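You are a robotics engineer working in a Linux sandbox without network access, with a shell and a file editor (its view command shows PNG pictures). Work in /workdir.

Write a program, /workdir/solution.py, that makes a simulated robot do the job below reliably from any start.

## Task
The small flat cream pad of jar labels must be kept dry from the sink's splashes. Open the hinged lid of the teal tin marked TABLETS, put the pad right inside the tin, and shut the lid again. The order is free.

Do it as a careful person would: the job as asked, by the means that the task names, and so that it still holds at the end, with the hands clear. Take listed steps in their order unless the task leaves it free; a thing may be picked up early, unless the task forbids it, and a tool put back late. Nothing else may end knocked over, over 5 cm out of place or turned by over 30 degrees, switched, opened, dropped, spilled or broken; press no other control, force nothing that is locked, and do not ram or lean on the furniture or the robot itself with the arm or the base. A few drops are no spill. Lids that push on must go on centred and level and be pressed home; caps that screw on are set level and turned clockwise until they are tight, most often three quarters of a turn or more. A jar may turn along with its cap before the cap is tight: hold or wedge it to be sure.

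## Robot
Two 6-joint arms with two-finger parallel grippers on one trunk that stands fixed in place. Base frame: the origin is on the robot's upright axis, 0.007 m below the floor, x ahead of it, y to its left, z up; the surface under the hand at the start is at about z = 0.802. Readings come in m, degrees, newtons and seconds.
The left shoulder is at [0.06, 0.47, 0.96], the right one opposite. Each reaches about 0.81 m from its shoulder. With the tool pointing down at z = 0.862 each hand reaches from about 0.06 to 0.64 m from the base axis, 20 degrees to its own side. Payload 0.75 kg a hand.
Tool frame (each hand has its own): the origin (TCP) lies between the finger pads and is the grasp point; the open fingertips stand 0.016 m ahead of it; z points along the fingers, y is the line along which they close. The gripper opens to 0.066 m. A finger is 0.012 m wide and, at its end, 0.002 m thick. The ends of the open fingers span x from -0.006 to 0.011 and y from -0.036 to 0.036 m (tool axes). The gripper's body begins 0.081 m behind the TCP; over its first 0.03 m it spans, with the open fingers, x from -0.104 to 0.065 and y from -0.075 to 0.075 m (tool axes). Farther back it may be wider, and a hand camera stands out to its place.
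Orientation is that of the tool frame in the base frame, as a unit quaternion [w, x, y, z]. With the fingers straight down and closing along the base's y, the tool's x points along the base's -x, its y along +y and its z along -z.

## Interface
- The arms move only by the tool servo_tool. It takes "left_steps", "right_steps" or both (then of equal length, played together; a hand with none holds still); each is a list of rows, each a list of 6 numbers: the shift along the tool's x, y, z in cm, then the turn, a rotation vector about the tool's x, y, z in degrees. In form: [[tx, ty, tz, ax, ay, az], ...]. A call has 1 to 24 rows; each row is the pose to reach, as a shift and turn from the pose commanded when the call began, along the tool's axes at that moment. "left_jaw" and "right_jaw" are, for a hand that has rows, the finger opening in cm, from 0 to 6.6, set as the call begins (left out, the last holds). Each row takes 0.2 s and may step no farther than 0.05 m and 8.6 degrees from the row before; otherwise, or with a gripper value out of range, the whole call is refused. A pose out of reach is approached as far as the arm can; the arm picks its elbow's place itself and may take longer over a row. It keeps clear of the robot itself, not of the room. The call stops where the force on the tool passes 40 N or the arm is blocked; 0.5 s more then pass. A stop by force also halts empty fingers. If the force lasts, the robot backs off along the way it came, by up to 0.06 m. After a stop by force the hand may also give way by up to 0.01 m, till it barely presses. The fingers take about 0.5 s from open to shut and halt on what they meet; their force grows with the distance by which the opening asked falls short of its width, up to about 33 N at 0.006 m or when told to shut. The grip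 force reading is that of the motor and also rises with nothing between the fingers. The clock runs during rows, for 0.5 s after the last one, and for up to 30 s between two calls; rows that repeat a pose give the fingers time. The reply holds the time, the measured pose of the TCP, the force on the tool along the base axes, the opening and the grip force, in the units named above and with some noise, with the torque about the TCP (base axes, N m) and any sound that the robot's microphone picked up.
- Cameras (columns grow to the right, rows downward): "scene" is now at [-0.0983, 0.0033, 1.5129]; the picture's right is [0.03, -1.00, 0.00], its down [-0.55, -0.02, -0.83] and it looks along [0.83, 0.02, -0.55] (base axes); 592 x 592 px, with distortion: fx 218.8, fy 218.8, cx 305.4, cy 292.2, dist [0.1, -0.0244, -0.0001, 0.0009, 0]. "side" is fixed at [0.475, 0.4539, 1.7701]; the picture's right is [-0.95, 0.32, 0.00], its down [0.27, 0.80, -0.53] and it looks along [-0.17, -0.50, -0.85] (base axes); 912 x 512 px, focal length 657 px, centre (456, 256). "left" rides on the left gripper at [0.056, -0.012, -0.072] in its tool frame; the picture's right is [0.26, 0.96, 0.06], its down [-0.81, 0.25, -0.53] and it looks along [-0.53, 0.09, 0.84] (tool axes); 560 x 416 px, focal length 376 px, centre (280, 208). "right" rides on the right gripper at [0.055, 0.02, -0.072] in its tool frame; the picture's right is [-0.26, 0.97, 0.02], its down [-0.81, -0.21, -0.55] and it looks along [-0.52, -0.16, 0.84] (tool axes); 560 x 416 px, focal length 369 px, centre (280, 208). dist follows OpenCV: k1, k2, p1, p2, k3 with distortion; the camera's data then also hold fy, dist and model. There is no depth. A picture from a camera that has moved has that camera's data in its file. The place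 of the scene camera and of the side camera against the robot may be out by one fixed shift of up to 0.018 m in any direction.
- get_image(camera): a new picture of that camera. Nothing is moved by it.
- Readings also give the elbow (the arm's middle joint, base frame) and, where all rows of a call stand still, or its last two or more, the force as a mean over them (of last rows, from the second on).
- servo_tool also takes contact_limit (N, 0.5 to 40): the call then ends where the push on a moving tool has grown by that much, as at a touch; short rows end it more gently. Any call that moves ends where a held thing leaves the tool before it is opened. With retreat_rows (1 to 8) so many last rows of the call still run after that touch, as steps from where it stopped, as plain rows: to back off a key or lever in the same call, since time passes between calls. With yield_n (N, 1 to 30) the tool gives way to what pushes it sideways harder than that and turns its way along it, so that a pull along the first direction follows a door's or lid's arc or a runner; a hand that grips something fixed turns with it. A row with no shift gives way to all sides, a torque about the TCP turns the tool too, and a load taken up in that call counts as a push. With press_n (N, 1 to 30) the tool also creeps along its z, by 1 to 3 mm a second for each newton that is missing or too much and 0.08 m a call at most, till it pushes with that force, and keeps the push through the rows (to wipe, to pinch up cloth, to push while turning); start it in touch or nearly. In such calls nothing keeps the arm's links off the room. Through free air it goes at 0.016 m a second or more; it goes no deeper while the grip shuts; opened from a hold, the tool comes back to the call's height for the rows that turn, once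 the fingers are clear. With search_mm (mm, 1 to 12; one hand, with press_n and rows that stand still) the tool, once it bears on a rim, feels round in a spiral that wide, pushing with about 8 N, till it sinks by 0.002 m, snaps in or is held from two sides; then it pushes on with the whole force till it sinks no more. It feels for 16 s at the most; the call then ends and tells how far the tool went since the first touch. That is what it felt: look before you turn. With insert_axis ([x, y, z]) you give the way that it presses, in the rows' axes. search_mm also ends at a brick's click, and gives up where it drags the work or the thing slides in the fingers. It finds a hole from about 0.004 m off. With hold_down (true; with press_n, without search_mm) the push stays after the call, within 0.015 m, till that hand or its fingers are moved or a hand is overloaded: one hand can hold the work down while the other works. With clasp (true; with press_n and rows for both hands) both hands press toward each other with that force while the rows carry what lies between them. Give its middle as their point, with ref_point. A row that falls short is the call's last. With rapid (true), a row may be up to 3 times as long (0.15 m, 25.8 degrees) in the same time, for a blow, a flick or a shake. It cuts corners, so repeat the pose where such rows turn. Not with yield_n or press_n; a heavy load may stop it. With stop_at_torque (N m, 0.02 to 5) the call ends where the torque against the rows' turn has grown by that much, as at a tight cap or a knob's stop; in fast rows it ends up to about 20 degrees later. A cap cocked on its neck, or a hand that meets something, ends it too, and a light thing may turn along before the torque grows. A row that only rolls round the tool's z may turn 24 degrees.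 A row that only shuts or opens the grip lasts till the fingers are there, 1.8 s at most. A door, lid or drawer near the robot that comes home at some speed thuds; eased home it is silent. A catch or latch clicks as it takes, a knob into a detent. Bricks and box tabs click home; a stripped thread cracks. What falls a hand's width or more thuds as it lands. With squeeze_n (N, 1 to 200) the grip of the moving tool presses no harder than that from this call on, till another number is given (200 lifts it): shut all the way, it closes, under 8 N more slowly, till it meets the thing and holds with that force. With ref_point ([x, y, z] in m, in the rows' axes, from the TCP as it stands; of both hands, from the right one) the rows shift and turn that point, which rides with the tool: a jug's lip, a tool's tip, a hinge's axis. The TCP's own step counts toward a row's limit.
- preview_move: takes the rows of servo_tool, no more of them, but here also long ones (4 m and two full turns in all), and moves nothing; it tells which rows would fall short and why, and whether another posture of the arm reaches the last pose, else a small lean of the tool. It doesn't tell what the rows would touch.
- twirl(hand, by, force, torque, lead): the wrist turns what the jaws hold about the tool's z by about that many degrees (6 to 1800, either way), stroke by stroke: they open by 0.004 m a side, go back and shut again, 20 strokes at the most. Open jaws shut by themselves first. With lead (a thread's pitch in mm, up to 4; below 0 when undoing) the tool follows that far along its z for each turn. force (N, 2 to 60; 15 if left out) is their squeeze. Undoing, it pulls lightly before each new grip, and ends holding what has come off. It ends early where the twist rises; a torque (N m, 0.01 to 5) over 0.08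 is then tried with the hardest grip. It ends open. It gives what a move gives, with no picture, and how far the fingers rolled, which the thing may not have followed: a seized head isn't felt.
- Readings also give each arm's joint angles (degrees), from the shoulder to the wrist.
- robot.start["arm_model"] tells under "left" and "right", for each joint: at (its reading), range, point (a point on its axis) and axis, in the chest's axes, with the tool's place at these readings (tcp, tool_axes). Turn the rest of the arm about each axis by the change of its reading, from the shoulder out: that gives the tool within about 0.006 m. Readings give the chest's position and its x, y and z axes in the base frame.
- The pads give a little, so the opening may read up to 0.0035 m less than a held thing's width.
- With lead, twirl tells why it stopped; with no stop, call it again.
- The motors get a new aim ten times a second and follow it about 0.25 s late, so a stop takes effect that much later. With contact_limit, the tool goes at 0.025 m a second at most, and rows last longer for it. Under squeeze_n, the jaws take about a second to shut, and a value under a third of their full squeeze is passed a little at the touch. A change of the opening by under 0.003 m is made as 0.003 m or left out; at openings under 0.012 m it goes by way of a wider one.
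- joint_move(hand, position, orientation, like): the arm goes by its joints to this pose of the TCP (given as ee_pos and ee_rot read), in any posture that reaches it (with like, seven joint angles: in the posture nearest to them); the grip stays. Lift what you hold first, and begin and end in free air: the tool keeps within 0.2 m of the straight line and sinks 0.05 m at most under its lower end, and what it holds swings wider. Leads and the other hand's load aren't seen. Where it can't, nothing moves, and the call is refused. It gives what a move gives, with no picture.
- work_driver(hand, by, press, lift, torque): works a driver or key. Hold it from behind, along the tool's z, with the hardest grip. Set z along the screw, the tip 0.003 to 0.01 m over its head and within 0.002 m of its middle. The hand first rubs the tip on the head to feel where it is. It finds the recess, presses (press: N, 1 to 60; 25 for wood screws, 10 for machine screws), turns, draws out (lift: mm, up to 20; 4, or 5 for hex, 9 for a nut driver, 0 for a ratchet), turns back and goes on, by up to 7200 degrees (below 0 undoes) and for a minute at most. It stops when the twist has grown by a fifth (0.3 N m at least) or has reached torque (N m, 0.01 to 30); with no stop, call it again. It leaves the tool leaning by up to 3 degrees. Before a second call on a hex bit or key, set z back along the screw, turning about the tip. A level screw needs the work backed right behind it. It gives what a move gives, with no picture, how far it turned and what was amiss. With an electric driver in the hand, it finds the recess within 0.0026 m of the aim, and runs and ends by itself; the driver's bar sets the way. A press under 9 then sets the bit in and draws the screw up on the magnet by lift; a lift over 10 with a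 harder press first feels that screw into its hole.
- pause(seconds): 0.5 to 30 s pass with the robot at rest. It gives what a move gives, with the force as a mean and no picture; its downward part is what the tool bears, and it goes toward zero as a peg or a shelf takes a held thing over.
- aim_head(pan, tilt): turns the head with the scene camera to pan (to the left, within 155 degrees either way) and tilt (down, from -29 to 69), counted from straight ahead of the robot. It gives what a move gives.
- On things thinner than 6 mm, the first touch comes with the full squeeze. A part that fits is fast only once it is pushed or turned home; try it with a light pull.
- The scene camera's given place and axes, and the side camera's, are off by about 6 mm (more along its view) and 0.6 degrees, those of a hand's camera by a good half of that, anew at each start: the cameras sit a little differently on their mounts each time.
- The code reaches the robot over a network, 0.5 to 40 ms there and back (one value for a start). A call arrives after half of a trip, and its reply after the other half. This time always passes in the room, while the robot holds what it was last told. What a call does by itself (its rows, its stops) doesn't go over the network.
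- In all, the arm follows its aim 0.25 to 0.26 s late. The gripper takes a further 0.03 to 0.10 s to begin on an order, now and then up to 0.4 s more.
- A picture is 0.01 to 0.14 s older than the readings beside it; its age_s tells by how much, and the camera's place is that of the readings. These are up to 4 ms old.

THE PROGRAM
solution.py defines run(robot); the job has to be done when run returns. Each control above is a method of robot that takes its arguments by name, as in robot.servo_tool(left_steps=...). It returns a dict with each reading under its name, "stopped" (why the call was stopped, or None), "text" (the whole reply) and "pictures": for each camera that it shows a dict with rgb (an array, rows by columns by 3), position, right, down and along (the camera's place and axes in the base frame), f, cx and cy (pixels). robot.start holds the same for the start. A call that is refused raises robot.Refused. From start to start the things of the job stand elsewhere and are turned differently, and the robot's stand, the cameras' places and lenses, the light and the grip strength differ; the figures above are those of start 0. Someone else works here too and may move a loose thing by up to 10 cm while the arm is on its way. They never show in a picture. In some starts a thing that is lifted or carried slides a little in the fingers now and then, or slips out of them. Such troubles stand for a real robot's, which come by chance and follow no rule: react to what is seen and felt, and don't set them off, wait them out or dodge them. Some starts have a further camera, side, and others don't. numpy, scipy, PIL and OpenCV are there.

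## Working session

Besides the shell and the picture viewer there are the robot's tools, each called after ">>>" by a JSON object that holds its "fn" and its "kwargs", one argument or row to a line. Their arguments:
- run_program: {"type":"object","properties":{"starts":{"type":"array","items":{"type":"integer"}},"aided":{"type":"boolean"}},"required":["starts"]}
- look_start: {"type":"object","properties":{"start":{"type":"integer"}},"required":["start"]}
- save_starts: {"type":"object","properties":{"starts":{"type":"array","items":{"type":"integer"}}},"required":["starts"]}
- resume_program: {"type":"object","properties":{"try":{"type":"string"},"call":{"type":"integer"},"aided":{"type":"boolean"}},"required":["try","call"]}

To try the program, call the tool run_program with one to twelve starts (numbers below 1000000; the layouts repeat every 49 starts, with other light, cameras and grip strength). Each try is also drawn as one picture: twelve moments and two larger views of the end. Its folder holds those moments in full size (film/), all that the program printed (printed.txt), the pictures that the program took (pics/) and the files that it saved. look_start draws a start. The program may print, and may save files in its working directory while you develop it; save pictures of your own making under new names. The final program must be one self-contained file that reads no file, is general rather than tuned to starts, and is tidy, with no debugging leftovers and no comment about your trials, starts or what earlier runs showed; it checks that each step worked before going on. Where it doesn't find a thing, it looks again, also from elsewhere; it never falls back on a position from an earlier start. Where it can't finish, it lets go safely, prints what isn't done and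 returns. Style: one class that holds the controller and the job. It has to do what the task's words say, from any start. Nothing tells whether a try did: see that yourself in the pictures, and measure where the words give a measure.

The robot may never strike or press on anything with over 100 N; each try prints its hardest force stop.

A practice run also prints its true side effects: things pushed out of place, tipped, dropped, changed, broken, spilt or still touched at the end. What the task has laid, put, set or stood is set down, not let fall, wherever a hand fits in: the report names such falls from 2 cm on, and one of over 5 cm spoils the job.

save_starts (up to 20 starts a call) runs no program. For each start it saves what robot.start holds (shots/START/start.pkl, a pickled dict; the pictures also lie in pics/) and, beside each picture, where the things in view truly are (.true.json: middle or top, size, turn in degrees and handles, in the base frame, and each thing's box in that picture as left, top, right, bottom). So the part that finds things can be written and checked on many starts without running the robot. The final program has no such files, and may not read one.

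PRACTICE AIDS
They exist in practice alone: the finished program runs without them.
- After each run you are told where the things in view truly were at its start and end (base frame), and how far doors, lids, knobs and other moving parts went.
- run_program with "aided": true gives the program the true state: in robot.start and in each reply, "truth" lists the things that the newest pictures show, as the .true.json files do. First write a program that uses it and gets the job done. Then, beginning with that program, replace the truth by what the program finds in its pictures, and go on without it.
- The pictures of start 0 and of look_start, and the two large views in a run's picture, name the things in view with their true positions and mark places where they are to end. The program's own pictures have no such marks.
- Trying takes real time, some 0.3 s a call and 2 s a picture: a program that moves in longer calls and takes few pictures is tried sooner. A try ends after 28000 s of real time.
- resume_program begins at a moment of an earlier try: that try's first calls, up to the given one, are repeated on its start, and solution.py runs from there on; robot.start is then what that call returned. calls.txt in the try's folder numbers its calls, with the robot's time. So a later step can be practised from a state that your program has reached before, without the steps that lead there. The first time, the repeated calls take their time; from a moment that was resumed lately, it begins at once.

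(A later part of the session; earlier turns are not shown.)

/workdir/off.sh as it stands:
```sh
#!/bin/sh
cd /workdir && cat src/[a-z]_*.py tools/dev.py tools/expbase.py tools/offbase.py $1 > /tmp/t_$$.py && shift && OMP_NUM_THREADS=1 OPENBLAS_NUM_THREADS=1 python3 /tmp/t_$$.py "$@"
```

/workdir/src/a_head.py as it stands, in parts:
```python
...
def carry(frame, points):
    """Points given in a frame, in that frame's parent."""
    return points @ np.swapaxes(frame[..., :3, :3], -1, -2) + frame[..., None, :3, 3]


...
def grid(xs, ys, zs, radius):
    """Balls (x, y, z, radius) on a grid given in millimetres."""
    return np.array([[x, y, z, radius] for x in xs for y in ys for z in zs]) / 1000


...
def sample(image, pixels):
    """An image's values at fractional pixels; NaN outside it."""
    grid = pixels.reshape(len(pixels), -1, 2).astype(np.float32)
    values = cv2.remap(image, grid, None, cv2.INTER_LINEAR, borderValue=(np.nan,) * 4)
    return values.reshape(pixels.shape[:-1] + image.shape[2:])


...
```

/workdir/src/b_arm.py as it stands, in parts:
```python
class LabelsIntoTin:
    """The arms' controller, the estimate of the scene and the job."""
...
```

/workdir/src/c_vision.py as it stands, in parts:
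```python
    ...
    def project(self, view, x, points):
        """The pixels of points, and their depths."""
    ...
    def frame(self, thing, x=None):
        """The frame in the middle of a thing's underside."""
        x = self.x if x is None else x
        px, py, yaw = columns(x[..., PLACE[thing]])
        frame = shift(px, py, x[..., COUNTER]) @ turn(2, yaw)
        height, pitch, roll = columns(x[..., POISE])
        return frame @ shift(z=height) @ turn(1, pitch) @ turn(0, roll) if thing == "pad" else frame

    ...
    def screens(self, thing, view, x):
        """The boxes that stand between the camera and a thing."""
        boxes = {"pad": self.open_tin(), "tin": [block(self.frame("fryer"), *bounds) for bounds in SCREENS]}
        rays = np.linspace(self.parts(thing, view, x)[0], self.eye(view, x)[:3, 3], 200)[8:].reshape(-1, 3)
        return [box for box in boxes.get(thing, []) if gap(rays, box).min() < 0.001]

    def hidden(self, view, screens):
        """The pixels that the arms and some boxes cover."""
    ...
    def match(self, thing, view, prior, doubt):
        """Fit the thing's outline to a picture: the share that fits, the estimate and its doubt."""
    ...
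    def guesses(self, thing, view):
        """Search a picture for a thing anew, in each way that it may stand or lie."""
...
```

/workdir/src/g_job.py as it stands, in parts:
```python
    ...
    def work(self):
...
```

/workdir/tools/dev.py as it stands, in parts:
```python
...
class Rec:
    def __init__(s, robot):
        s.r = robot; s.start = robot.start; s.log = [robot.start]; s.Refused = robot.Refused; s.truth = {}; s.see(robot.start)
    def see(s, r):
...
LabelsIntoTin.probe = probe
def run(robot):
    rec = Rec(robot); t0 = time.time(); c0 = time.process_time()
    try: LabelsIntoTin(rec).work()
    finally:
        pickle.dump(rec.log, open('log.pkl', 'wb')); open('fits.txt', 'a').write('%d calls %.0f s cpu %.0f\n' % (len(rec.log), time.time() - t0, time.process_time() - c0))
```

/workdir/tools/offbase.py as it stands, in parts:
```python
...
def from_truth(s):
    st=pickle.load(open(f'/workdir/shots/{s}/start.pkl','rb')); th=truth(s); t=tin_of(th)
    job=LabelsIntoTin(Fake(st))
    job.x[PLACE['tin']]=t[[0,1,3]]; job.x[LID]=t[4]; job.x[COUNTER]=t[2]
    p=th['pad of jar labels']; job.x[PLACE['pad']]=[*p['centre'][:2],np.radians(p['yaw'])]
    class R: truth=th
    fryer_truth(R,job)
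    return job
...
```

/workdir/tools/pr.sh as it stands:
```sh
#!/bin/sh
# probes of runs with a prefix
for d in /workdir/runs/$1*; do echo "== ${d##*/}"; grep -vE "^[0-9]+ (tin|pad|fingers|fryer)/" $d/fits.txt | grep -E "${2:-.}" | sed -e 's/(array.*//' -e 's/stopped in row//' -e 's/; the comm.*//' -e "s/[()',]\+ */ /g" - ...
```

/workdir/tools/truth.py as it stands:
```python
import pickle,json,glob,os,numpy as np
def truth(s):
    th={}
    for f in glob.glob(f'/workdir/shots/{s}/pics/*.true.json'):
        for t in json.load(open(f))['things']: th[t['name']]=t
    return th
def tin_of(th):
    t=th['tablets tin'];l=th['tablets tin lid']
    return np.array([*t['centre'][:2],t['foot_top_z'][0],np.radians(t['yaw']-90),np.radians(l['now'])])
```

>>> {"fn": "run_program", "kwargs": {
  "starts": [0,2,9,14,38,42],
  "aided": true
}}

```text
start 0: the program ran to its end; ended at 134 s after 68 calls; force stops 0; side effects: none; picture: runs/057_start0/film.png
truly, at the start (base frame, m): tablets tin lid middle [0.44, 0.045, 0.983], turned to 12.1 degrees (shut 0.0, open 100.0); pad of jar labels middle [0.339, 0.244, 0.92], turned 99.0 degrees; tablets tin middle [0.441, 0.045, 0.942], turned 115.0 degrees; left fryer dial middle [0.572, 0.273, 1.165], turned to 0.0 degrees (shut 0.0, open 240.0); right fryer dial middle [0.582, 0.099, 1.165], turned to 0.0 degrees (shut 0.0, open 240.0); dishwasher tablet middle [0.445, 0.098, 0.929], turned -153.0 degrees; dishwasher tablet middle [0.463, 0.056, 0.929], turned -150.0 degrees; left fryer drawer middle [0.614, 0.276, 0.994], slid to 0.0 (shut 0.0, open 0.2); right fryer drawer middle [0.624, 0.101, 0.994], slid to 0.0 (shut 0.0, open 0.2); washing-up bowl middle [0.555, -0.662, 0.881], turned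 -86.0 degrees
truly, at the end (base frame, m): tablets tin lid middle [0.442, 0.045, 0.971], turned to -0.0 degrees (shut 0.0, open 100.0); pad of jar labels middle [0.42, 0.056, 0.939], turned 116.0 degrees; tablets tin middle [0.441, 0.045, 0.942], turned 115.0 degrees; left fryer dial middle [0.572, 0.273, 1.165], turned to 0.0 degrees (shut 0.0, open 240.0); left fryer drawer middle [0.614, 0.276, 0.994], slid to 0.0 (shut 0.0, open 0.2)
truly, parts that move: tablets tin lid turns from 0 (shut) to 100 (open) degrees: 12.1 at the start, -0 to 98.7 on the way, -0 at the end; left fryer dial turns from 0 (shut) to 240 (open) degrees: 0 at the start, 0 to 0 on the way, 0 at the end; right fryer dial turns from 0 (shut) to 240 (open) degrees: 0 at the start, 0 to 0 on the way, 0 at the end; left fryer drawer slides from 0 (shut) to 200 (open) mm: 0 at the start, 0 to 0 on the way, 0 at the end; right fryer drawer slides from 0 (shut) to 200 (open) mm: 0 at the start, 0 to 0 on the way, 0 at the end; dishwasher door turns from 0 (shut) to 88 (open) degrees: -0 at the start, -0 to -0 on the way, -0 at the end

start 2: the program ran to its end; ended at 406 s after 281 calls; force stops 0; side effects: none; picture: runs/057_start2/film.png
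truly, at the start (base frame, m): tablets tin lid middle [0.373, 0.051, 0.966], turned to -0.0 degrees (shut 0.0, open 100.0); pad of jar labels middle [0.382, 0.239, 0.915], turned -98.0 degrees; tablets tin middle [0.373, 0.052, 0.937], turned 19.0 degrees; left fryer dial middle [0.543, 0.268, 1.16], turned to 0.0 degrees (shut 0.0, open 240.0); right fryer dial middle [0.557, 0.094, 1.16], turned to 0.0 degrees (shut 0.0, open 240.0); left fryer drawer middle [0.585, 0.272, 0.989], slid to 0.0 (shut 0.0, open 0.2); right fryer drawer middle [0.599, 0.097, 0.989], slid to 0.0 (shut 0.0, open 0.2); washing-up bowl middle [0.541, -0.667, 0.876], turned -86.0 degrees; air fryer middle [0.685, 0.192, 1.065], turned -86.0 degrees
truly, at the end (base frame, m): tablets tin lid middle [0.391, 0.04, 0.966], turned to -0.0 degrees (shut 0.0, open 100.0); pad of jar labels middle [0.382, 0.043, 0.934], turned -84.0 degrees; tablets tin middle [0.391, 0.041, 0.937], turned 5.0 degrees; left fryer dial middle [0.543, 0.268, 1.16], turned to 0.0 degrees (shut 0.0, open 240.0); left fryer drawer middle [0.585, 0.272, 0.989], slid to 0.0 (shut 0.0, open 0.2)
truly, parts that move: tablets tin lid turns from 0 (shut) to 100 (open) degrees: -0 at the start, -0 to 97.2 on the way, -0 at the end; left fryer dial turns from 0 (shut) to 240 (open) degrees: 0 at the start, 0 to 0 on the way, 0 at the end; right fryer dial turns from 0 (shut) to 240 (open) degrees: 0 at the start, 0 to 0 on the way, 0 at the end; left fryer drawer slides from 0 (shut) to 200 (open) mm: 0 at the start, 0 to 0 on the way, 0 at the end; right fryer drawer slides from 0 (shut) to 200 (open) mm: 0 at the start, 0 to 0 on the way, 0 at the end; hot tap turns from 0 (shut) to 80 (open) degrees: 0 at the start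, 0 to 0 on the way, 0 at the end; dishwasher door turns from 0 (shut) to 88 (open) degrees: -0 at the start, -0 to -0 on the way, -0 at the end

start 9: the program ran to its end; ended at 484 s after 321 calls; force stops 1, the hardest at 40 N; side effects: none; picture: runs/057_start9/film.png
truly, at the start (base frame, m): tablets tin lid middle [0.473, -0.034, 0.963], turned to -0.0 degrees (shut 0.0, open 100.0); pad of jar labels middle [0.453, 0.09, 0.913], turned -21.0 degrees; tablets tin middle [0.473, -0.035, 0.935], turned -170.0 degrees; left fryer dial middle [0.578, 0.233, 1.157], turned to 0.0 degrees (shut 0.0, open 240.0); left fryer drawer middle [0.62, 0.236, 0.987], slid to 0.0 (shut 0.0, open 0.2)
truly, at the end (base frame, m): tablets tin lid middle [0.464, -0.038, 0.963], turned to -0.0 degrees (shut 0.0, open 100.0); pad of jar labels middle [0.449, -0.043, 0.932], turned -28.0 degrees; tablets tin middle [0.465, -0.039, 0.935], turned -177.0 degrees; left fryer dial middle [0.578, 0.233, 1.157], turned to 0.0 degrees (shut 0.0, open 240.0)
truly, parts that move: tablets tin lid turns from 0 (shut) to 100 (open) degrees: -0 at the start, -0 to 98.8 on the way, -0 at the end; left fryer dial turns from 0 (shut) to 240 (open) degrees: 0 at the start, 0 to 0 on the way, 0 at the end; left fryer drawer slides from 0 (shut) to 200 (open) mm: 0 at the start, 0 to 0 on the way, 0 at the end; right fryer dial turns from 0 (shut) to 240 (open) degrees: 0 at the start, 0 to 0 on the way, 0 at the end; right fryer drawer slides from 0 (shut) to 200 (open) mm: 0 at the start, 0 to 0 on the way, 0 at the end; dishwasher door turns from 0 (shut) to 88 (open) degrees: -0 at the start, -0 to -0 on the way, -0 at the end

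start 14: the program ran to its end; ended at 432 s after 293 calls; force stops 0; side effects: none; picture: runs/057_start14/film.png
truly, at the start (base frame, m): tablets tin lid middle [0.477, 0.004, 0.96], turned to -0.0 degrees (shut 0.0, open 100.0); pad of jar labels middle [0.562, 0.2, 0.909], turned 171.0 degrees; tablets tin middle [0.476, 0.005, 0.931], turned 24.0 degrees; right fryer dial middle [0.635, 0.086, 1.153], turned to 0.0 degrees (shut 0.0, open 240.0); left fryer dial middle [0.641, 0.261, 1.153], turned to 0.0 degrees (shut 0.0, open 240.0); washing-up bowl middle [0.519, -0.666, 0.87], turned -92.0 degrees
truly, at the end (base frame, m): tablets tin lid middle [0.458, -0.006, 0.96], turned to -0.0 degrees (shut 0.0, open 100.0); pad of jar labels middle [0.473, 0.006, 0.928], turned 10.0 degrees; tablets tin middle [0.458, -0.005, 0.931], turned 12.0 degrees; left fryer dial middle [0.641, 0.261, 1.153], turned to 0.0 degrees (shut 0.0, open 240.0)
truly, parts that move: tablets tin lid turns from 0 (shut) to 100 (open) degrees: -0 at the start, -0 to 100 on the way, -0 at the end; right fryer dial turns from 0 (shut) to 240 (open) degrees: 0 at the start, 0 to 0 on the way, 0 at the end; left fryer dial turns from 0 (shut) to 240 (open) degrees: 0 at the start, 0 to 0 on the way, 0 at the end; right fryer drawer slides from 0 (shut) to 200 (open) mm: 0 at the start, 0 to 0 on the way, 0 at the end; left fryer drawer slides from 0 (shut) to 200 (open) mm: 0 at the start, 0 to 0 on the way, 0 at the end; hot tap turns from 0 (shut) to 80 (open) degrees: 0 at the start, 0 to 0 on the way, 0 at the end; dishwasher door turns from 0 (shut) to 88 (open) degrees: -0 at the start, -0 to -0 on the way, -0 at the end

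start 38: the program ran to its end; ended at 323 s after 138 calls; force stops 0; side effects: none; picture: runs/057_start38/film.png
truly, at the start (base frame, m): tablets tin lid middle [0.538, -0.031, 0.98], turned to 14.2 degrees (shut 0.0, open 100.0); pad of jar labels middle [0.433, 0.03, 0.915], turned 55.0 degrees; tablets tin middle [0.537, -0.029, 0.937], turned -139.0 degrees; left fryer dial middle [0.489, 0.254, 1.159], turned to 0.0 degrees (shut 0.0, open 240.0); left fryer drawer middle [0.522, 0.281, 0.988], slid to 0.0 (shut 0.0, open 0.2); dishwasher tablet middle [0.485, -0.04, 0.923], turned -48.0 degrees; dishwasher tablet middle [0.515, -0.079, 0.923], turned -50.0 degrees; dishwasher tablet middle [0.52, -0.011, 0.923], turned -45.0 degrees; dishwasher tablet middle [0.553, -0.047, 0.923], turned -44.0 degrees; right fryer dial middle [0.6, 0.118, 1.159], turned to 0.0 degrees (shut 0.0, open 240.0); air fryer middle [0.649, 0.272, 1.064], turned -51.0 degrees; dishwasher tablet middle [0.557, 0.018, 0.923], turned -44.0 degrees; dishwasher tablet middle [0.59, -0.017, 0.923], turned -50.0 degrees
truly, at the end (base frame, m): tablets tin lid middle [0.536, -0.029, 0.965], turned to -0.0 degrees (shut 0.0, open 100.0); pad of jar labels middle [0.532, -0.032, 0.934], turned 13.0 degrees; tablets tin middle [0.537, -0.029, 0.937], turned -139.0 degrees; left fryer dial middle [0.489, 0.254, 1.159], turned to 0.0 degrees (shut 0.0, open 240.0); left fryer drawer middle [0.522, 0.281, 0.988], slid to 0.0 (shut 0.0, open 0.2); air fryer middle [0.649, 0.272, 1.064], turned -51.0 degrees
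truly, parts that move: tablets tin lid turns from 0 (shut) to 100 (open) degrees: 14.2 at the start, -0 to 99.9 on the way, -0 at the end; left fryer dial turns from 0 (shut) to 240 (open) degrees: 0 at the start, 0 to 0 on the way, 0 at the end; left fryer drawer slides from 0 (shut) to 200 (open) mm: 0 at the start, 0 to 0 on the way, 0 at the end; right fryer dial turns from 0 (shut) to 240 (open) degrees: 0 at the start, 0 to 0 on the way, 0 at the end; right fryer drawer slides from 0 (shut) to 200 (open) mm: 0 at the start, 0 to 0 on the way, 0 at the end; dishwasher door turns from 0 (shut) to 88 (open) degrees: -0 at the start, -0 to -0 on the way, -0 at the end
Trouble: the pad isn't where it was seen.
Trouble: the pad isn't where it was seen.
Trouble: the pad isn't between the fingers.

start 42: the program ran to its end; ended at 427 s after 277 calls; force stops 0; side effects: none; picture: runs/057_start42/film.png
truly, at the start (base frame, m): tablets tin lid middle [0.516, 0.046, 0.955], turned to -0.0 degrees (shut 0.0, open 100.0); pad of jar labels middle [0.54, 0.267, 0.904], turned -117.0 degrees; tablets tin middle [0.516, 0.046, 0.926], turned -66.0 degrees; right fryer dial middle [0.64, 0.105, 1.149], turned to 0.0 degrees (shut 0.0, open 240.0); left fryer dial middle [0.625, 0.279, 1.149], turned to 0.0 degrees (shut 0.0, open 240.0)
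truly, at the end (base frame, m): tablets tin lid middle [0.507, 0.042, 0.955], turned to -0.0 degrees (shut 0.0, open 100.0); pad of jar labels middle [0.509, 0.028, 0.923], turned -163.0 degrees; tablets tin middle [0.508, 0.042, 0.926], turned -70.0 degrees; left fryer dial middle [0.625, 0.279, 1.149], turned to 0.0 degrees (shut 0.0, open 240.0)
truly, parts that move: tablets tin lid turns from 0 (shut) to 100 (open) degrees: -0 at the start, -0 to 90.6 on the way, -0 at the end; right fryer dial turns from 0 (shut) to 240 (open) degrees: 0 at the start, 0 to 0 on the way, 0 at the end; left fryer dial turns from 0 (shut) to 240 (open) degrees: 0 at the start, 0 to 0 on the way, 0 at the end; right fryer drawer slides from 0 (shut) to 200 (open) mm: -0 at the start, -0 to -0 on the way, 0 at the end; left fryer drawer slides from 0 (shut) to 200 (open) mm: 0 at the start, 0 to 0 on the way, 0 at the end; dishwasher door turns from 0 (shut) to 88 (open) degrees: -0 at the start, -0 to -0 on the way, -0 at the end
Trouble: no hand can release the catch.
Trouble: the pad isn't between the fingers.
```

```bash
cd /workdir && tools/pr.sh 057 'TROUBLE|STOP|arrange|slide|slid|put the|lay|down|inside|calls|heard|release'
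```

```text
== 057_start0
8 inside False [ 43. 269. 6.]
8 arrange [-6] 23 False
19 put the pad into the tin left [-6 -136] 
30 down l -0 -1 0 F -1 2 10 w 65.9 | tin [0.441 0.045 0.942] 115.0 0 lid 98.7
35 lay l -1 -0 1 F 1 -4 6 w 54.4 | tin [0.441 0.045 0.942] 115.0 0 lid 98.7
42 inside True [43. 60. 25.]
62 heard: click
69 calls 201 s cpu 33
== 057_start14
8 inside False [188. 207. 6.]
8 release the catch right [-141 -5] 
46 STOP 6 left hand : the held thing left the tool
76 release the catch right [-140 -3] 
113 STOP 3 left hand : the held thing left the tool
142 arrange [-63 -48 -9] 50 False
195 put the pad into the tin left [-6 -136] 
206 down l -0 -1 1 F 0 -2 9 w 65.6 | tin [0.441 0.021 0.931] 130.0 0 lid 100.0
211 lay l -2 -0 3 F 0 -2 7 w 54.4 | tin [0.441 0.021 0.931] 130.0 0 lid 100.0
218 inside True [38. 59. 26.]
286 heard: click
294 calls 670 s cpu 74
== 057_start2
8 inside False [223. 114. 6.]
8 release the catch right [-184 -4] 
78 release the catch right [-171 -3] 
94 STOP 2 left hand : the held thing left the tool
112 STOP 3 left hand : the held thing left the tool
141 arrange [-58 -56 -4] 50 False
192 put the pad into the tin left [-3 -98] 
204 down l 1 -0 0 F -0 -4 11 w 66.0 | tin [0.374 0.007 0.937] 132.0 0 lid 97.2
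210 lay l 0 -1 2 F -0 -3 5 w 54.2 | tin [0.374 0.007 0.937] 132.0 0 lid 97.2
217 inside True [45. 38. 28.]
275 heard: click
282 calls 633 s cpu 68
== 057_start38
8 inside False [148. 85. 6.]
8 arrange [-18 -6] 92 True
8 slide the pad left [-1 -3] 
10 TROUBLE the pad isn t where it was seen
17 inside False [148. 85. 6.]
17 arrange [-19 -6] 92 True
17 slide the pad left [-1 -3] 
23 TROUBLE the pad isn t where it was seen
32 inside False [154. 56. 6.]
32 arrange [-36 -6] 92 True
32 slide the pad left [-1 -5] 
42 slid l -2 -2 2 F -17 -1 11 w 31.9 | tin [0.537 -0.029 0.937] -139.0 0 lid 14.2
62 put the pad into the tin right [-11 -6] 
76 down r 2 -0 3 F -0 1 5 w 66.0 | tin [0.537 -0.029 0.937] -139.0 0 lid 99.9
79 STOP 5 right hand : the held thing left the tool
80 lay r 159 14 33 F 5 -10 4 w 7.9 | tin [0.537 -0.029 0.937] -139.0 0 lid 99.9
83 TROUBLE the pad isn t between the fingers
90 inside False [226. 68. 6.]
90 arrange [-5] 93 False
90 put the pad into the tin right [-19 -5] 
102 down r -0 -2 3 F 1 -1 7 w 65.9 | tin [0.537 -0.029 0.937] -139.0 0 lid 99.9
107 lay r 0 -3 3 F 2 -3 6 w 54.2 | tin [0.537 -0.029 0.937] -139.0 0 lid 99.9
114 inside True [45. 52. 28.]
131 heard: click
139 calls 498 s cpu 98
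== 057_start42
8 inside False [164. 240. 6.]
8 release the catch right [-89 -49] 
8 TROUBLE no hand can release the catch
15 inside False [164. 240. 6.]
59 release the catch right [-141 -4] 
95 STOP 3 left hand : the held thing left the tool
191 arrange [-85 -5] -164 True
191 slide the pad left [-2 -135] 
203 slid l -2 -1 -1 F -11 14 6 w 32.4 | tin [0.506 0.042 0.926] -71.0 0 lid 2.6
220 put the pad into the tin left [-3 -136] 
232 down l 0 -1 0 F -0 3 10 w 65.9 | tin [0.508 0.042 0.926] -70.0 0 lid 90.6
235 STOP 12 left hand : the held thing left the tool
236 lay l 1 1 40 F -1 2 1 w 16.8 | tin [0.508 0.042 0.926] -70.0 0 lid 90.6
239 TROUBLE the pad isn t between the fingers
253 inside True [42. 47. 24.]
271 heard: click
278 calls 622 s cpu 55
== 057_start9
10 inside False [173. 52. 6.]
10 release the catch left [-1 -115] 
71 STOP 24 right hand : the force on the tool passed its limit [5.4 -8.0 -0.4] [9.3 4.3 6.0]
139 release the catch right [-141 -3] 
246 arrange [-21 -5] 91 True
246 slide the pad left [0 -135] 
256 slid l -3 1 -1 F -12 -11 9 w 31.7 | tin [0.464 -0.039 0.935] -177.0 0 lid 5.4
274 put the pad into the tin left [-4 -136] 
286 down l 0 -0 0 F -3 -1 17 w 65.8 | tin [0.464 -0.039 0.935] -177.0 0 lid 98.8
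291 lay l -2 0 0 F -3 -1 6 w 54.5 | tin [0.464 -0.039 0.935] -177.0 0 lid 98.8
298 inside True [49. 63. 26.]
315 heard: click
322 calls 740 s cpu 70
```

```bash
cd /workdir && head -48 runs/057_start38/fits.txt | cut -c1-170; cat tools/fs.py
```

```text
0 fingers/left [0.7, 0.7, 0.7] mount [-4.4  3.1  1.5] S2
1 fingers/right [0.67, 0.67, 0.67] mount [-3.9 -0.3 -1.6] S1
4 fryer/scene [0.79, 0.78] at 0.549 0.192 39 z0 0.909 lid 0.0 S2
4 tin/scene [0.84, 0.85, 0.28] at 0.545 -0.027 130 z0 0.908 lid 14.5 S0
4 pad/scene [1.0] at 0.441 0.033 56 z0 0.908 lid 14.5 poise [ 0. -0.  0.] S0
6 tin/left [0.75, 0.76, 0.75] at 0.543 -0.024 129 z0 0.908 lid 14.9 rel [-3. -6. -4.] S2
6 tin/left [0.75, 0.42] at 0.544 -0.026 130 z0 0.906 lid 14.9 rel [0. 0. 0.] S6
8 tin/left [0.74, 0.74, 0.74] at 0.544 -0.024 131 z0 0.908 lid 15.0 rel [-0. -2.  1.] S2
8 pad/left [0.7, 0.7, 0.7] at 0.441 0.035 55 z0 0.908 lid 14.9 poise [ 0. -0.  0.] rel [-3.  0. -1.] S0
8 pad/left [0.7, 0.0, 0.0, 0.79] at 0.470 0.026 42 z0 0.908 lid 14.9 poise [53. -1. 13.] rel [-25.  35. -71.] S3
8 inside False [148.  85.   6.]
8 arrange [-18, -6] 92 True
8 slide the pad left [-1, -3] (array([ 0.0386,  0.0638, -1.8018,  0.39  ]),)
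10 tin/left [0.79, 0.79, 0.79] at 0.544 -0.024 131 z0 0.908 lid 14.9 rel [ 1. -0. -1.] S0
10 pad/left [0.69, 0.69, 0.69] at 0.441 0.035 55 z0 0.908 lid 14.9 poise [ 0. -0.  0.] rel [-0.  0. -0.] S0
10 pad/left [0.68, 0.0, 0.0, 0.83] at 0.462 0.021 39 z0 0.908 lid 14.9 poise [53.  2. 11.] rel [-25.  32. -70.] S2
10 TROUBLE the pad isn't where it was seen
13 fryer/scene [0.77, 0.77, 0.77] at 0.547 0.194 39 z0 0.909 lid 14.9 S0
13 fryer/scene [0.8, 0.8] at 0.549 0.198 39 z0 0.909 lid 14.9 S3
13 tin/scene [0.77, 0.77, 0.77] at 0.545 -0.024 131 z0 0.908 lid 14.9 S0
13 tin/scene [0.82, 0.83] at 0.545 -0.025 131 z0 0.908 lid 14.6 S0
13 pad/scene [0.38, 0.38, 0.38] at 0.463 0.020 39 z0 0.908 lid 14.9 poise [52.  2. 11.] S0
13 pad/scene [1.0] at 0.441 0.035 56 z0 0.908 lid 14.9 poise [ 0. -0.  0.] S0
15 tin/left [0.76, 0.76, 0.76] at 0.544 -0.023 131 z0 0.908 lid 14.9 rel [-1.  1.  1.] S0
15 tin/left [0.73, 0.42] at 0.546 -0.024 131 z0 0.907 lid 14.9 rel [ 0. -0. -0.] S5
17 tin/left [0.74, 0.73, 0.74] at 0.545 -0.023 131 z0 0.907 lid 14.9 rel [ 0. -1. -0.] S0
17 pad/left [0.71, 0.71, 0.71] at 0.441 0.035 55 z0 0.908 lid 14.9 poise [ 0. -0.  0.] rel [-1.  0. -0.] S0
17 pad/left [0.71, 0.0, 0.0, 0.77] at 0.469 0.027 42 z0 0.907 lid 14.9 poise [53. -1. 12.] rel [-26.  34. -72.] S3
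17 inside False [148.  85.   6.]
17 arrange [-19, -6] 92 True
17 slide the pad left [-1, -3] (array([ 0.0518,  0.1584,  1.6189, -0.4242]),)
20 tin/left [0.72, 0.72, 0.72] at 0.544 -0.023 131 z0 0.907 lid 14.9 rel [ 0. -0.  1.] S0
20 pad/left [1.0] at 0.440 0.036 55 z0 0.907 lid 14.9 poise [ 0. -0.  0.] rel [-1. -3. -2.] S12
23 pad/left [0.44, 0.43, 0.43] at 0.441 0.036 55 z0 0.905 lid 14.9 poise [ 0. -0.  0.] rel [ 1.  2. -0.] S2
23 TROUBLE the pad isn't where it was seen
28 fryer/scene [0.78, 0.78, 0.78] at 0.546 0.195 39 z0 0.907 lid 14.9 S0
28 fryer/scene [0.81, 0.81] at 0.547 0.198 39 z0 0.907 lid 14.9 S2
28 tin/scene [0.84, 0.84, 0.84] at 0.545 -0.024 131 z0 0.907 lid 14.9 S0
28 pad/scene [0.03, 0.03, 0.03] at 0.441 0.036 55 z0 0.907 lid 14.9 poise [ 0. -0.  0.] S0
28 pad/scene [1.0] at 0.476 0.074 52 z0 0.907 lid 14.9 poise [ 0. -0.  0.] S0
30 tin/left [0.82, 0.82, 0.82] at 0.544 -0.023 131 z0 0.907 lid 14.8 rel [ 2. -1.  3.] S1
32 tin/left [0.71, 0.71, 0.71] at 0.544 -0.023 131 z0 0.906 lid 14.8 rel [ 1.  2. -0.] S0
32 pad/left [0.7, 0.7, 0.7] at 0.475 0.073 53 z0 0.906 lid 14.8 poise [ 0. -0.  0.] rel [ 2. -1. -1.] S0
32 pad/left [0.7, 0.0, 0.0, 0.32] at 0.475 0.074 53 z0 0.907 lid 14.8 poise [ 0. -0.  0.] rel [ 0. -0. -1.] S0
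32 inside False [154.  56.   6.]
32 arrange [-36, -6] 92 True
32 slide the pad left [-1, -5] (array([-0.101 , -0.0086,  1.726 , -0.3791]),)
35 tin/left [0.74, 0.74, 0.74] at 0.544 -0.023 131 z0 0.906 lid 14.9 rel [-0. -2.  1.] S0
import sys,glob,cv2,numpy as np
# usage: fs.py cols scale run:pattern ...
n,scale=int(sys.argv[1]),float(sys.argv[2]); ims=[]
for a in sys.argv[3:]:
    run,pats=a.split(':')
    for p in pats.split(','):
        for f in sorted(glob.glob(f'/workdir/runs/{run}/'+(p if '/' in p else f'fit_{p}*'))):
            im=cv2.resize(cv2.imread(f),(int(560*scale),int(416*scale)),interpolation=cv2.INTER_AREA); cv2.putText(im,run[4:]+' '+f.split('/')[-1][:-4],(4,14),0,.45,(0,255,255),1); ims.append(im)
while len(ims)%n: ims.append(ims[0]*0)
cv2.imwrite('/workdir/v/a.png',np.vstack([np.hstack(ims[i:i+n]) for i in range(0,len(ims),n)]))
```

```bash
cd /workdir && python3 tools/fs.py 2 1 057_start38:008_pad,010_pad,023_pad,032_pad
```

```text
(no output)
```

View /workdir/v/a.png

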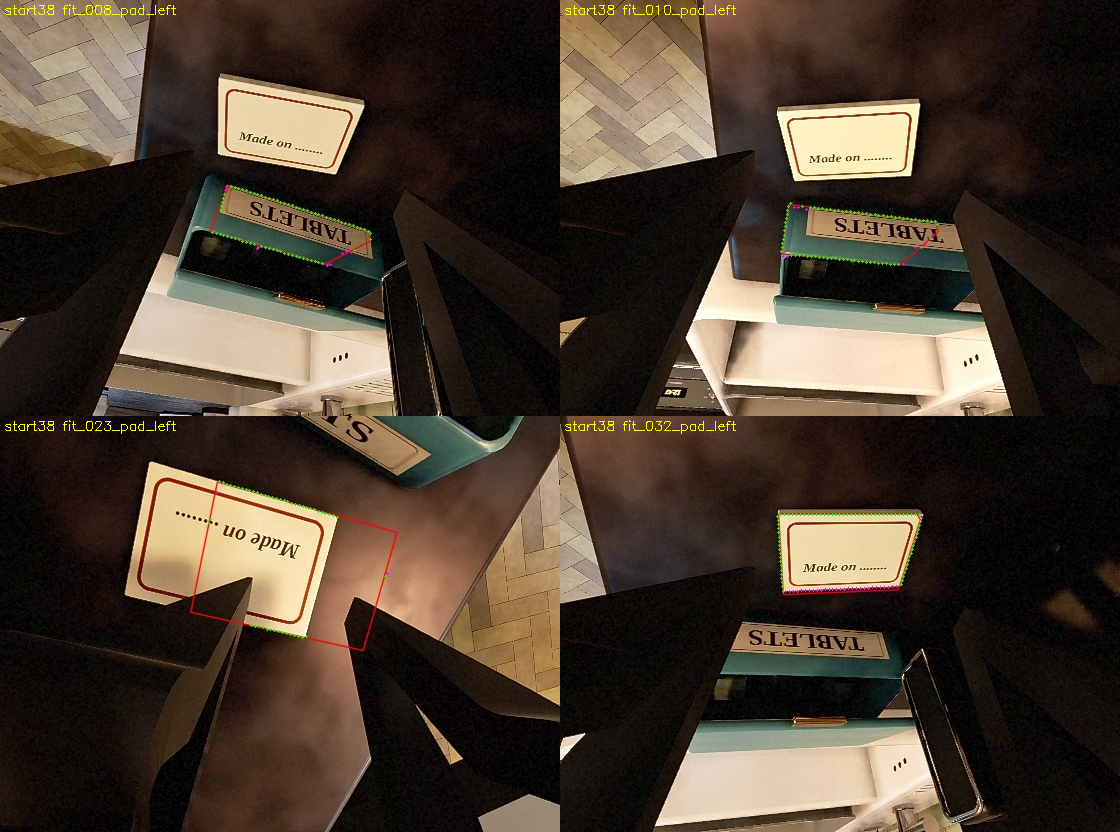

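```bash
cd /workdir && cat tools/offbase.py; ls runs | tail -40 | tr '\n' ' '; du -sh runs; df -h /workdir | tail -1
```

```text
import glob,sys,os
exec(open('/workdir/tools/truth.py').read())
class Fake:
    Refused=Exception
    def __init__(s,st): s.start=st; s.log=[0]
def from_truth(s):
    st=pickle.load(open(f'/workdir/shots/{s}/start.pkl','rb')); th=truth(s); t=tin_of(th)
    job=LabelsIntoTin(Fake(st))
    job.x[PLACE['tin']]=t[[0,1,3]]; job.x[LID]=t[4]; job.x[COUNTER]=t[2]
    p=th['pad of jar labels']; job.x[PLACE['pad']]=[*p['centre'][:2],np.radians(p['yaw'])]
    class R: truth=th
    fryer_truth(R,job)
    return job
def replay(run):
    """Yields (job, view, truth) for each hand picture of a logged run, with the doubt loosened as a run would."""
    L=pickle.load(open(f'/workdir/runs/{run}/log.pkl','rb')); rec=Rec(Fake(L[0])); job=LabelsIntoTin(rec)
    for h in HANDS: job.observe('fingers',dict(L[0]['pictures'][h],camera=h,joints=job.read_joints(h),jaw=job.jaw(h)),.4)
    first=True
    for i,r in enumerate(L[1:],1):
        rec.see(r); n,k=r['_call']
        if n=='get_image':
            c=k['camera']
            if first:
                first=False; t=rec.tin(); job.x[PLACE['tin']]=t[:3]; job.x[LID]=t[3]; job.x[COUNTER]=t[4]; job.forget(np.r_[PLACE['tin'],LID,COUNTER],[.002,.002,.02,.02,.001]); job.x[PLACE['pad']]=rec.pad(); fryer_truth(rec,job)
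            v=dict(r['pictures'][c],camera=c)
            if c in HANDS: v.update(joints=job.read_joints(c),jaw=job.jaw(c))
            yield i,job,v,rec
        elif 'left_ee_pos' in r:
            old={h:job.tool(h) for h in HANDS}; job.reading=r
            for h in HANDS:
                m,t=distance(old[h],job.tool(h))
                if m>.001: job.loosen(OFFSETS[h],JOINT_DRIFT*np.sqrt(min(m+.2*t+.01,.5)))
def sheet(ims,n,scale,out='/workdir/v/a.png'):
    ims=[cv2.resize(im,None,fx=scale,fy=scale,interpolation=cv2.INTER_AREA) for im in ims]
    while len(ims)%n: ims.append(ims[0]*0)
    cv2.imwrite(out,np.vstack([np.hstack(ims[i:i+n]) for i in range(0,len(ims),n)]))
LabelsIntoTin.offline=True

def _forget(job,i,s): job.P=forgotten(job.P,i,s)
LabelsIntoTin.forget=_forget
042_start7 042_start8 042_start9 043_start10 043_start27 043_start6 043_start8 044_start10 044_start16 044_start46 044_start6 045_start10 046_start10 047_start10 048_start10 048_start13 048_start6 048_start8 049_start13 050_start13 051_start42 051_start47 051_start5 051_start8 052_start14 052_start27 052_start30 052_start38 052_start47 052_start8 053_start47 054_start47 055_start47 056_start47 057_start0 057_start14 057_start2 057_start38 057_start42 057_start9 6.0G	runs
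/dev/vda        252G  7.7G   74G  10% /
```

```bash
cd /workdir && python3 - <<'E'
s=open('tools/dev.py').read()
s=s.replace("def run(robot):","""def keeping(f):
    def g(job, thing, view):
        if hasattr(job.robot, 'states'): job.robot.states.append(dict(n=len(job.robot.log) - 1, how=f.__name__, thing=thing, view=view, x=job.x.copy(), P=job.P.copy(), votes=job.front_votes, seen=set(job.seen), bracket=job.bracket, reading={k: v for k, v in job.reading.items() if k != 'pictures'}, truth=dict(job.robot.truth)))
        return f(job, thing, view)
    return g
LabelsIntoTin.locate = keeping(LabelsIntoTin.locate); LabelsIntoTin.refine = keeping(LabelsIntoTin.refine)
def run(robot):""")
s=s.replace("s.truth = {}; s.see","s.truth = {}; s.states = []; s.see").replace("pickle.dump(rec.log, open('log.pkl', 'wb'));","pickle.dump(rec.states, open('states.pkl', 'wb')); pickle.dump(rec.log, open('log.pkl', 'wb'));")
open('tools/dev.py','w').write(s)
open('tools/offbase.py','a').write('''
def states(run):
    """Yields (job, state) for each locate or refine of a run."""
    job=from_truth(0)
    for s in pickle.load(open(f'/workdir/runs/{run}/states.pkl','rb')):
        job.x,job.P,job.front_votes,job.seen,job.bracket,job.reading=s['x'].copy(),s['P'].copy(),s['votes'],set(s['seen']),s['bracket'],s['reading']
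        yield job,s
''')
E
cat > /tmp/rp.py <<'E'
LabelsIntoTin.probe=lambda *a:None
for run in sys.argv[1:]:
    L=pickle.load(open(f'/workdir/runs/{run}/log.pkl','rb'))
    class Play:
        Refused=KeyError; start=L[0]; i=0
        def __getattr__(s,name):
            def f(**k):
                Play.i+=1
                while L[Play.i]['_call'][0]=='probe': Play.i+=1; rec.log.append(0)
                assert L[Play.i]['_call'][0]==name,(Play.i,name)
                return L[Play.i]
            return f
    rec=Rec(Play())
    try: LabelsIntoTin(rec).work()
    except AssertionError as e: print(run,'diverged',e)
    pickle.dump(rec.states,open(f'/workdir/runs/{run}/states.pkl','wb')); print(run,len(rec.states))
E
(./off.sh /tmp/rp.py 057_start0 057_start2 057_start38 > /tmp/o1.txt 2>&1 &); ./off.sh /tmp/rp.py 057_start9 057_start14 057_start42; sleep 15; cat /tmp/o1.txt
```

```text
057_start9 76
057_start14 64
Trouble: no hand can release the catch.
Trouble: the pad isn't between the fingers.
057_start42 78
057_start0 22
057_start2 64
Trouble: the pad isn't where it was seen.
Trouble: the pad isn't where it was seen.
Trouble: the pad isn't between the fingers.
057_start38 55
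```

```bash
cd /workdir && cat > /tmp/pi.py <<'E'
for run in sys.argv[1:]:
    for job,s in states(run):
        v=s['view']
        if v['camera']=='scene' or s['how']!='locate' or 'pad' not in job.seen: continue
        if s['thing']!='pad' and s['n']%3: continue
        t=s['truth']['pad of jar labels']['centre']
        for k,g in enumerate([(job.x,job.P)]+list(job.guesses('pad',v))):
            share,x,_=job.match('pad',v,*g)
            if share<.55: continue
            F=job.frame('pad',x); err=np.linalg.norm(F[:3,3]-t)
            spots=grid(range(-30,31,6),range(-18,19,6),(6,),0)[:,:3]
            im=v['rgb'].astype('f4'); im[job.hidden(v,job.screens('pad',v,x))]=np.nan
            c=sample(im,job.project(v,x,carry(F,spots))[0]); c=c[np.isfinite(c[:,0])]
            if len(c)<3: print(run,s['n'],k,'few'); continue
            r,gr,b=c.T; cy=.6*gr+.4*b; teal=(cy-r)/(cy+r+25)
            print('T' if err<.02 else 'F',run[9:],s['n'],k,'%.2f'%share,len(c),'red',np.percentile(r,[10,25,50,90]).round(),'teal',np.percentile(teal,[50,90]).round(2),'yel %.2f'%np.median((r-b)/(r+b+20)))
E
(./off.sh /tmp/pi.py 057_start0 057_start2 057_start38 > /tmp/o1.txt 2>&1 &); ./off.sh /tmp/pi.py 057_start9 057_start14 057_start42 > /tmp/o2.txt; sleep 15; cat /tmp/o1.txt /tmp/o2.txt | grep -v '^T' | cut -c1-100; cat /tmp/o1.txt /tmp/o2.txt | grep '^T' | awk '$4==0' | cut -c1-100
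```

```text
F 0 6 1 0.64 22 red [114. 116. 119. 120.] teal [0.17 0.17] yel -0.14
F 0 21 2 0.69 12 red [ 70.  97. 121. 209.] teal [-0.04 -0.02] yel 0.14
F 0 21 4 0.77 77 red [  7.  67.  96. 209.] teal [-0.04 -0.01] yel 0.15
F 0 21 5 0.70 77 red [  6.  35. 180. 211.] teal [-0.03  0.01] yel 0.11
F 0 21 6 0.77 77 red [ 10.  67.  99. 210.] teal [-0.04 -0.01] yel 0.16
F 0 21 7 0.60 77 red [  8.  31.  68. 205.] teal [-0.02  0.07] yel 0.11
F 0 42 7 0.64 77 red [129. 149. 183. 233.] teal [-0.07 -0.01] yel 0.16
F 2 78 3 0.60 44 red [254. 255. 255. 255.] teal [-0.  0.] yel 0.00
F 2 192 3 0.66 77 red [ 25.  59. 173. 255.] teal [-0.04  0.13] yel 0.12
F 2 192 4 0.59 77 red [ 23.  55. 177. 255.] teal [-0.05  0.13] yel 0.14
F 2 192 5 0.74 77 red [ 58. 168. 255. 255.] teal [-0.    0.12] yel 0.02
F 2 192 6 0.73 77 red [ 37.  62. 184. 255.] teal [-0.04  0.12] yel 0.14
F 2 192 7 0.70 77 red [ 21.  59. 178. 255.] teal [-0.02  0.11] yel 0.10
F 2 217 7 0.70 77 red [141. 224. 255. 255.] teal [-0.01  0.  ] yel 0.03
F 2 231 4 0.75 6 red [130. 131. 135. 138.] teal [0.24 0.25] yel -0.24
F 2 252 4 0.78 77 red [116. 126. 129. 136.] teal [0.17 0.23] yel -0.11
F 38 6 4 0.73 77 red [ 28.  33.  40. 144.] teal [0.16 0.19] yel -0.12
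F 38 8 4 0.75 77 red [ 21.  28.  36. 131.] teal [0.15 0.19] yel -0.10
F 38 10 4 0.83 77 red [ 34.  39.  46. 160.] teal [0.15 0.18] yel -0.10
057_start38 15 0 few
F 38 17 4 0.77 77 red [ 24.  31.  40. 140.] teal [0.15 0.2 ] yel -0.10
F 38 20 2 0.57 60 red [ 26.  38.  43. 113.] teal [0.09 0.14] yel -0.04
F 38 47 2 0.63 17 red [161. 164. 171. 191.] teal [-0.12 -0.09] yel 0.19
F 38 66 2 0.70 77 red [  5.  21.  88. 161.] teal [-0.1   0.14] yel 0.25
F 38 66 3 0.62 77 red [ 15.  23.  85. 162.] teal [-0.11  0.15] yel 0.26
F 38 66 4 0.72 77 red [ 11.  24.  91. 160.] teal [-0.11  0.15] yel 0.26
F 38 66 5 0.70 77 red [ 21.  29. 133. 177.] teal [-0.1   0.16] yel 0.25
F 38 66 6 0.68 77 red [ 12.  23.  81. 161.] teal [-0.11  0.15] yel 0.26
F 38 66 7 0.78 77 red [  5.  15.  96. 163.] teal [-0.1   0.13] yel 0.25
F 38 68 7 0.73 33 red [ 8. 10. 17. 93.] teal [-0.19  0.22] yel 0.30
057_start38 90 2 few
F 38 90 3 0.63 77 red [ 29.  33.  50. 185.] teal [-0.08  0.17] yel 0.18
F 38 90 4 0.62 77 red [ 23.  34.  70. 146.] teal [-0.07  0.19] yel 0.17
F 38 90 7 0.68 77 red [ 22.  29.  75. 204.] teal [0.  0.2] yel 0.12
F 38 93 2 0.67 77 red [  7.  15.  76. 150.] teal [-0.11  0.14] yel 0.27
F 38 93 3 0.57 77 red [ 10.  24.  88. 148.] teal [-0.11  0.15] yel 0.26
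F 38 93 4 0.73 70 red [  9.  25.  82. 149.] teal [-0.11  0.15] yel 0.26
F 38 93 5 0.63 77 red [  5.  36.  98. 145.] teal [-0.11  0.06] yel 0.28
F 38 93 6 0.58 77 red [ 11.  22.  87. 151.] teal [-0.11  0.15] yel 0.27
F 38 93 7 0.76 77 red [  4.  12.  93. 152.] teal [-0.1   0.12] yel 0.25
F 38 95 7 0.58 77 red [  8.  14.  41. 171.] teal [-0.08  0.23] yel 0.24
F 38 114 5 0.70 77 red [ 80. 121. 135. 164.] teal [-0.22 -0.2 ] yel 0.39
F 38 114 6 0.71 77 red [120. 125. 139. 163.] teal [-0.22 -0.21] yel 0.39
F 9 6 0 0.98 15 red [226. 242. 248. 255.] teal [-0.16 -0.15] yel 0.27
F 9 10 4 0.59 77 red [214. 218. 228. 254.] teal [-0.16 -0.11] yel 0.25
F 9 75 2 0.57 50 red [ 48.  52.  74. 100.] teal [-0.21 -0.19] yel 0.33
F 9 75 3 0.74 49 red [ 40.  54.  81. 115.] teal [-0.21 -0.18] yel 0.32
F 9 75 4 0.77 77 red [164. 199. 210. 237.] teal [-0.17 -0.14] yel 0.27
F 9 102 3 0.62 61 red [126. 134. 149. 177.] teal [-0.12 -0.1 ] yel 0.19
057_start9 204 0 few
F 9 204 4 0.65 77 red [188. 202. 212. 219.] teal [-0.15 -0.14] yel 0.25
F 9 249 4 0.83 33 red [ 2. 11. 28. 62.] teal [-0.09  0.12] yel 0.16
F 9 279 3 0.79 11 red [6. 6. 7. 9.] teal [-0.07 -0.06] yel 0.12
F 9 279 5 0.81 11 red [6. 6. 8. 8.] teal [-0.08 -0.05] yel 0.12
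F 9 279 6 0.68 7 red [6. 6. 7. 7.] teal [-0.07 -0.04] yel 0.11
F 14 8 4 0.82 18 red [56. 57. 65. 83.] teal [0.17 0.19] yel -0.11
F 14 120 1 0.77 77 red [194. 245. 254. 255.] teal [-0.1  -0.08] yel 0.20
F 14 168 1 0.67 18 red [ 3.  6. 11. 27.] teal [-0.1  -0.04] yel 0.21
F 14 186 4 0.56 53 red [254. 254. 255. 255.] teal [-0.01 -0.  ] yel 0.03
F 14 195 2 0.76 77 red [ 29.  66. 163. 255.] teal [-0.05  0.11] yel 0.14
F 14 195 4 0.77 77 red [ 30.  65. 159. 255.] teal [-0.05  0.12] yel 0.15
F 14 195 5 0.61 49 red [ 47.  63. 131. 255.] teal [-0.04  0.11] yel 0.10
F 14 195 6 0.58 77 red [ 28.  58. 174. 255.] teal [-0.05  0.11] yel 0.12
F 14 195 7 0.69 77 red [ 35.  67. 174. 255.] teal [-0.06  0.07] yel 0.18
F 14 216 3 0.62 77 red [164. 247. 255. 255.] teal [-0.04 -0.03] yel 0.12
F 14 216 7 0.61 77 red [ 59. 228. 255. 255.] teal [-0.04 -0.03] yel 0.09
F 14 218 7 0.59 77 red [ 78. 172. 254. 255.] teal [-0.05 -0.03] yel 0.14
F 14 291 1 0.70 57 red [ 49. 118. 133. 152.] teal [-0.35 -0.26] yel 0.46
F 42 21 4 0.70 22 red [ 40.  52. 102. 168.] teal [-0.09  0.17] yel 0.18
F 42 39 4 0.75 14 red [60. 62. 66. 72.] teal [0.21 0.22] yel -0.18
F 42 126 4 0.60 26 red [52. 57. 65. 74.] teal [0.22 0.23] yel -0.18
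F 42 129 1 0.89 77 red [187. 202. 213. 227.] teal [-0.13 -0.12] yel 0.27
F 42 177 2 0.68 58 red [ 86.  91.  95. 118.] teal [-0.26 -0.25] yel 0.42
F 42 177 3 0.73 77 red [ 84.  89.  94. 116.] teal [-0.26 -0.25] yel 0.41
F 42 225 3 0.63 4 red [157. 183. 199. 202.] teal [-0.05 -0.03] yel 0.15
F 42 249 5 0.79 77 red [224. 232. 238. 241.] teal [-0.05 -0.05] yel 0.13
F 42 249 6 0.90 77 red [182. 201. 236. 240.] teal [-0.06 -0.05] yel 0.14
F 42 249 7 0.86 77 red [ 67. 180. 223. 240.] teal [-0.06 -0.05] yel 0.14
F 42 253 7 0.80 76 red [ 80. 156. 217. 225.] teal [-0.07 -0.04] yel 0.17
F 42 255 6 0.88 77 red [173. 192. 211. 216.] teal [-0.05 -0.04] yel 0.12
F 42 255 7 0.79 77 red [ 86. 167. 205. 215.] teal [-0.05 -0.04] yel 0.13
T 0 8 0 1.00 77 red [251. 252. 253. 255.] teal [-0.01 -0.  ] yel 0.02
T 0 21 0 0.98 51 red [225. 226. 228. 230.] teal [0.02 0.02] yel 0.01
T 0 23 0 1.00 77 red [230. 232. 233. 235.] teal [0.01 0.02] yel 0.02
T 0 42 0 1.00 77 red [141. 146. 165. 227.] teal [-0.17 -0.06] yel 0.32
T 2 8 0 1.00 77 red [254. 255. 255. 255.] teal [0. 0.] yel 0.00
T 2 57 0 0.69 69 red [207. 232. 237. 238.] teal [-0.1 -0.1] yel 0.17
T 2 120 0 1.00 77 red [217. 236. 248. 250.] teal [-0.11 -0.1 ] yel 0.18
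T 2 123 0 0.73 77 red [206. 219. 225. 228.] teal [-0.1  -0.09] yel 0.16
T 2 141 0 0.89 3 red [254. 254. 254. 255.] teal [0. 0.] yel 0.00
T 2 197 0 0.80 77 red [254. 255. 255. 255.] teal [-0.  0.] yel 0.01
T 2 217 0 0.90 77 red [218. 254. 255. 255.] teal [-0.  0.] yel 0.01
T 38 8 0 0.70 77 red [222. 223. 225. 241.] teal [-0.12 -0.12] yel 0.22
T 38 10 0 0.69 77 red [252. 253. 255. 255.] teal [-0.1  -0.08] yel 0.20
T 38 17 0 0.71 77 red [238. 239. 242. 250.] teal [-0.12 -0.11] yel 0.22
T 38 20 0 1.00 77 red [234. 236. 238. 248.] teal [-0.12 -0.09] yel 0.22
T 38 30 0 0.98 26 red [215. 219. 223. 229.] teal [-0.13 -0.12] yel 0.24
T 38 32 0 0.70 77 red [227. 229. 233. 243.] teal [-0.13 -0.12] yel 0.24
T 38 35 0 1.00 77 red [226. 234. 239. 245.] teal [-0.13 -0.12] yel 0.23
T 38 47 0 1.00 77 red [250. 252. 253. 255.] teal [-0.12 -0.07] yel 0.21
T 38 68 0 1.00 77 red [156. 158. 163. 189.] teal [-0.2  -0.17] yel 0.36
T 38 90 0 0.71 77 red [246. 248. 250. 253.] teal [-0.12 -0.11] yel 0.22
T 38 95 0 1.00 77 red [153. 155. 160. 192.] teal [-0.19 -0.17] yel 0.35
T 38 114 0 0.92 77 red [122. 135. 141. 168.] teal [-0.22 -0.2 ] yel 0.39
T 38 117 0 0.89 11 red [221. 224. 227. 230.] teal [-0.15 -0.14] yel 0.29
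T 9 10 0 0.71 77 red [232. 239. 242. 248.] teal [-0.16 -0.15] yel 0.26
T 9 57 0 0.99 62 red [234. 239. 242. 247.] teal [-0.16 -0.15] yel 0.26
T 9 75 0 0.98 40 red [240. 243. 243. 249.] teal [-0.15 -0.15] yel 0.26
T 9 99 0 1.00 68 red [134. 165. 188. 205.] teal [-0.23 -0.19] yel 0.35
T 9 102 0 0.96 73 red [220. 225. 232. 242.] teal [-0.17 -0.16] yel 0.29
T 9 246 0 0.56 66 red [218. 236. 245. 254.] teal [-0.17 -0.15] yel 0.28
T 9 249 0 0.57 77 red [169. 194. 221. 237.] teal [-0.18 -0.15] yel 0.30
T 9 261 0 1.00 77 red [226. 234. 244. 249.] teal [-0.15 -0.14] yel 0.25
T 9 279 0 1.00 77 red [190. 228. 254. 255.] teal [-0.15 -0.12] yel 0.25
T 9 298 0 1.00 77 red [230. 234. 238. 241.] teal [-0.17 -0.16] yel 0.29
T 9 300 0 0.97 77 red [229. 235. 239. 242.] teal [-0.16 -0.16] yel 0.28
T 14 8 0 1.00 77 red [254. 254. 255. 255.] teal [-0.04 -0.03] yel 0.11
T 14 120 0 0.62 77 red [241. 254. 255. 255.] teal [-0.1  -0.08] yel 0.20
T 14 144 0 0.71 77 red [223. 232. 247. 255.] teal [-0.16 -0.11] yel 0.28
T 14 199 0 1.00 77 red [231. 253. 254. 255.] teal [-0.09 -0.05] yel 0.19
T 14 216 0 0.87 77 red [252. 254. 255. 255.] teal [-0.04 -0.03] yel 0.09
T 14 218 0 1.00 77 red [254. 255. 255. 255.] teal [-0.04 -0.03] yel 0.11
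T 42 8 0 1.00 77 red [180. 195. 210. 222.] teal [-0.07 -0.05] yel 0.15
T 42 15 0 1.00 77 red [173. 184. 201. 219.] teal [-0.08 -0.05] yel 0.18
T 42 129 0 0.58 77 red [199. 203. 214. 230.] teal [-0.13 -0.12] yel 0.26
T 42 177 0 0.87 71 red [124. 162. 169. 177.] teal [-0.17 -0.16] yel 0.30
T 42 196 0 0.99 77 red [177. 191. 209. 220.] teal [-0.1  -0.08] yel 0.21
T 42 208 0 1.00 77 red [191. 192. 194. 198.] teal [-0.08 -0.08] yel 0.17
T 42 225 0 1.00 77 red [223. 228. 232. 234.] teal [-0.05 -0.04] yel 0.12
T 42 253 0 0.99 77 red [212. 218. 223. 225.] teal [-0.07 -0.07] yel 0.16
T 42 255 0 0.89 77 red [201. 206. 212. 216.] teal [-0.05 -0.04] yel 0.12
```

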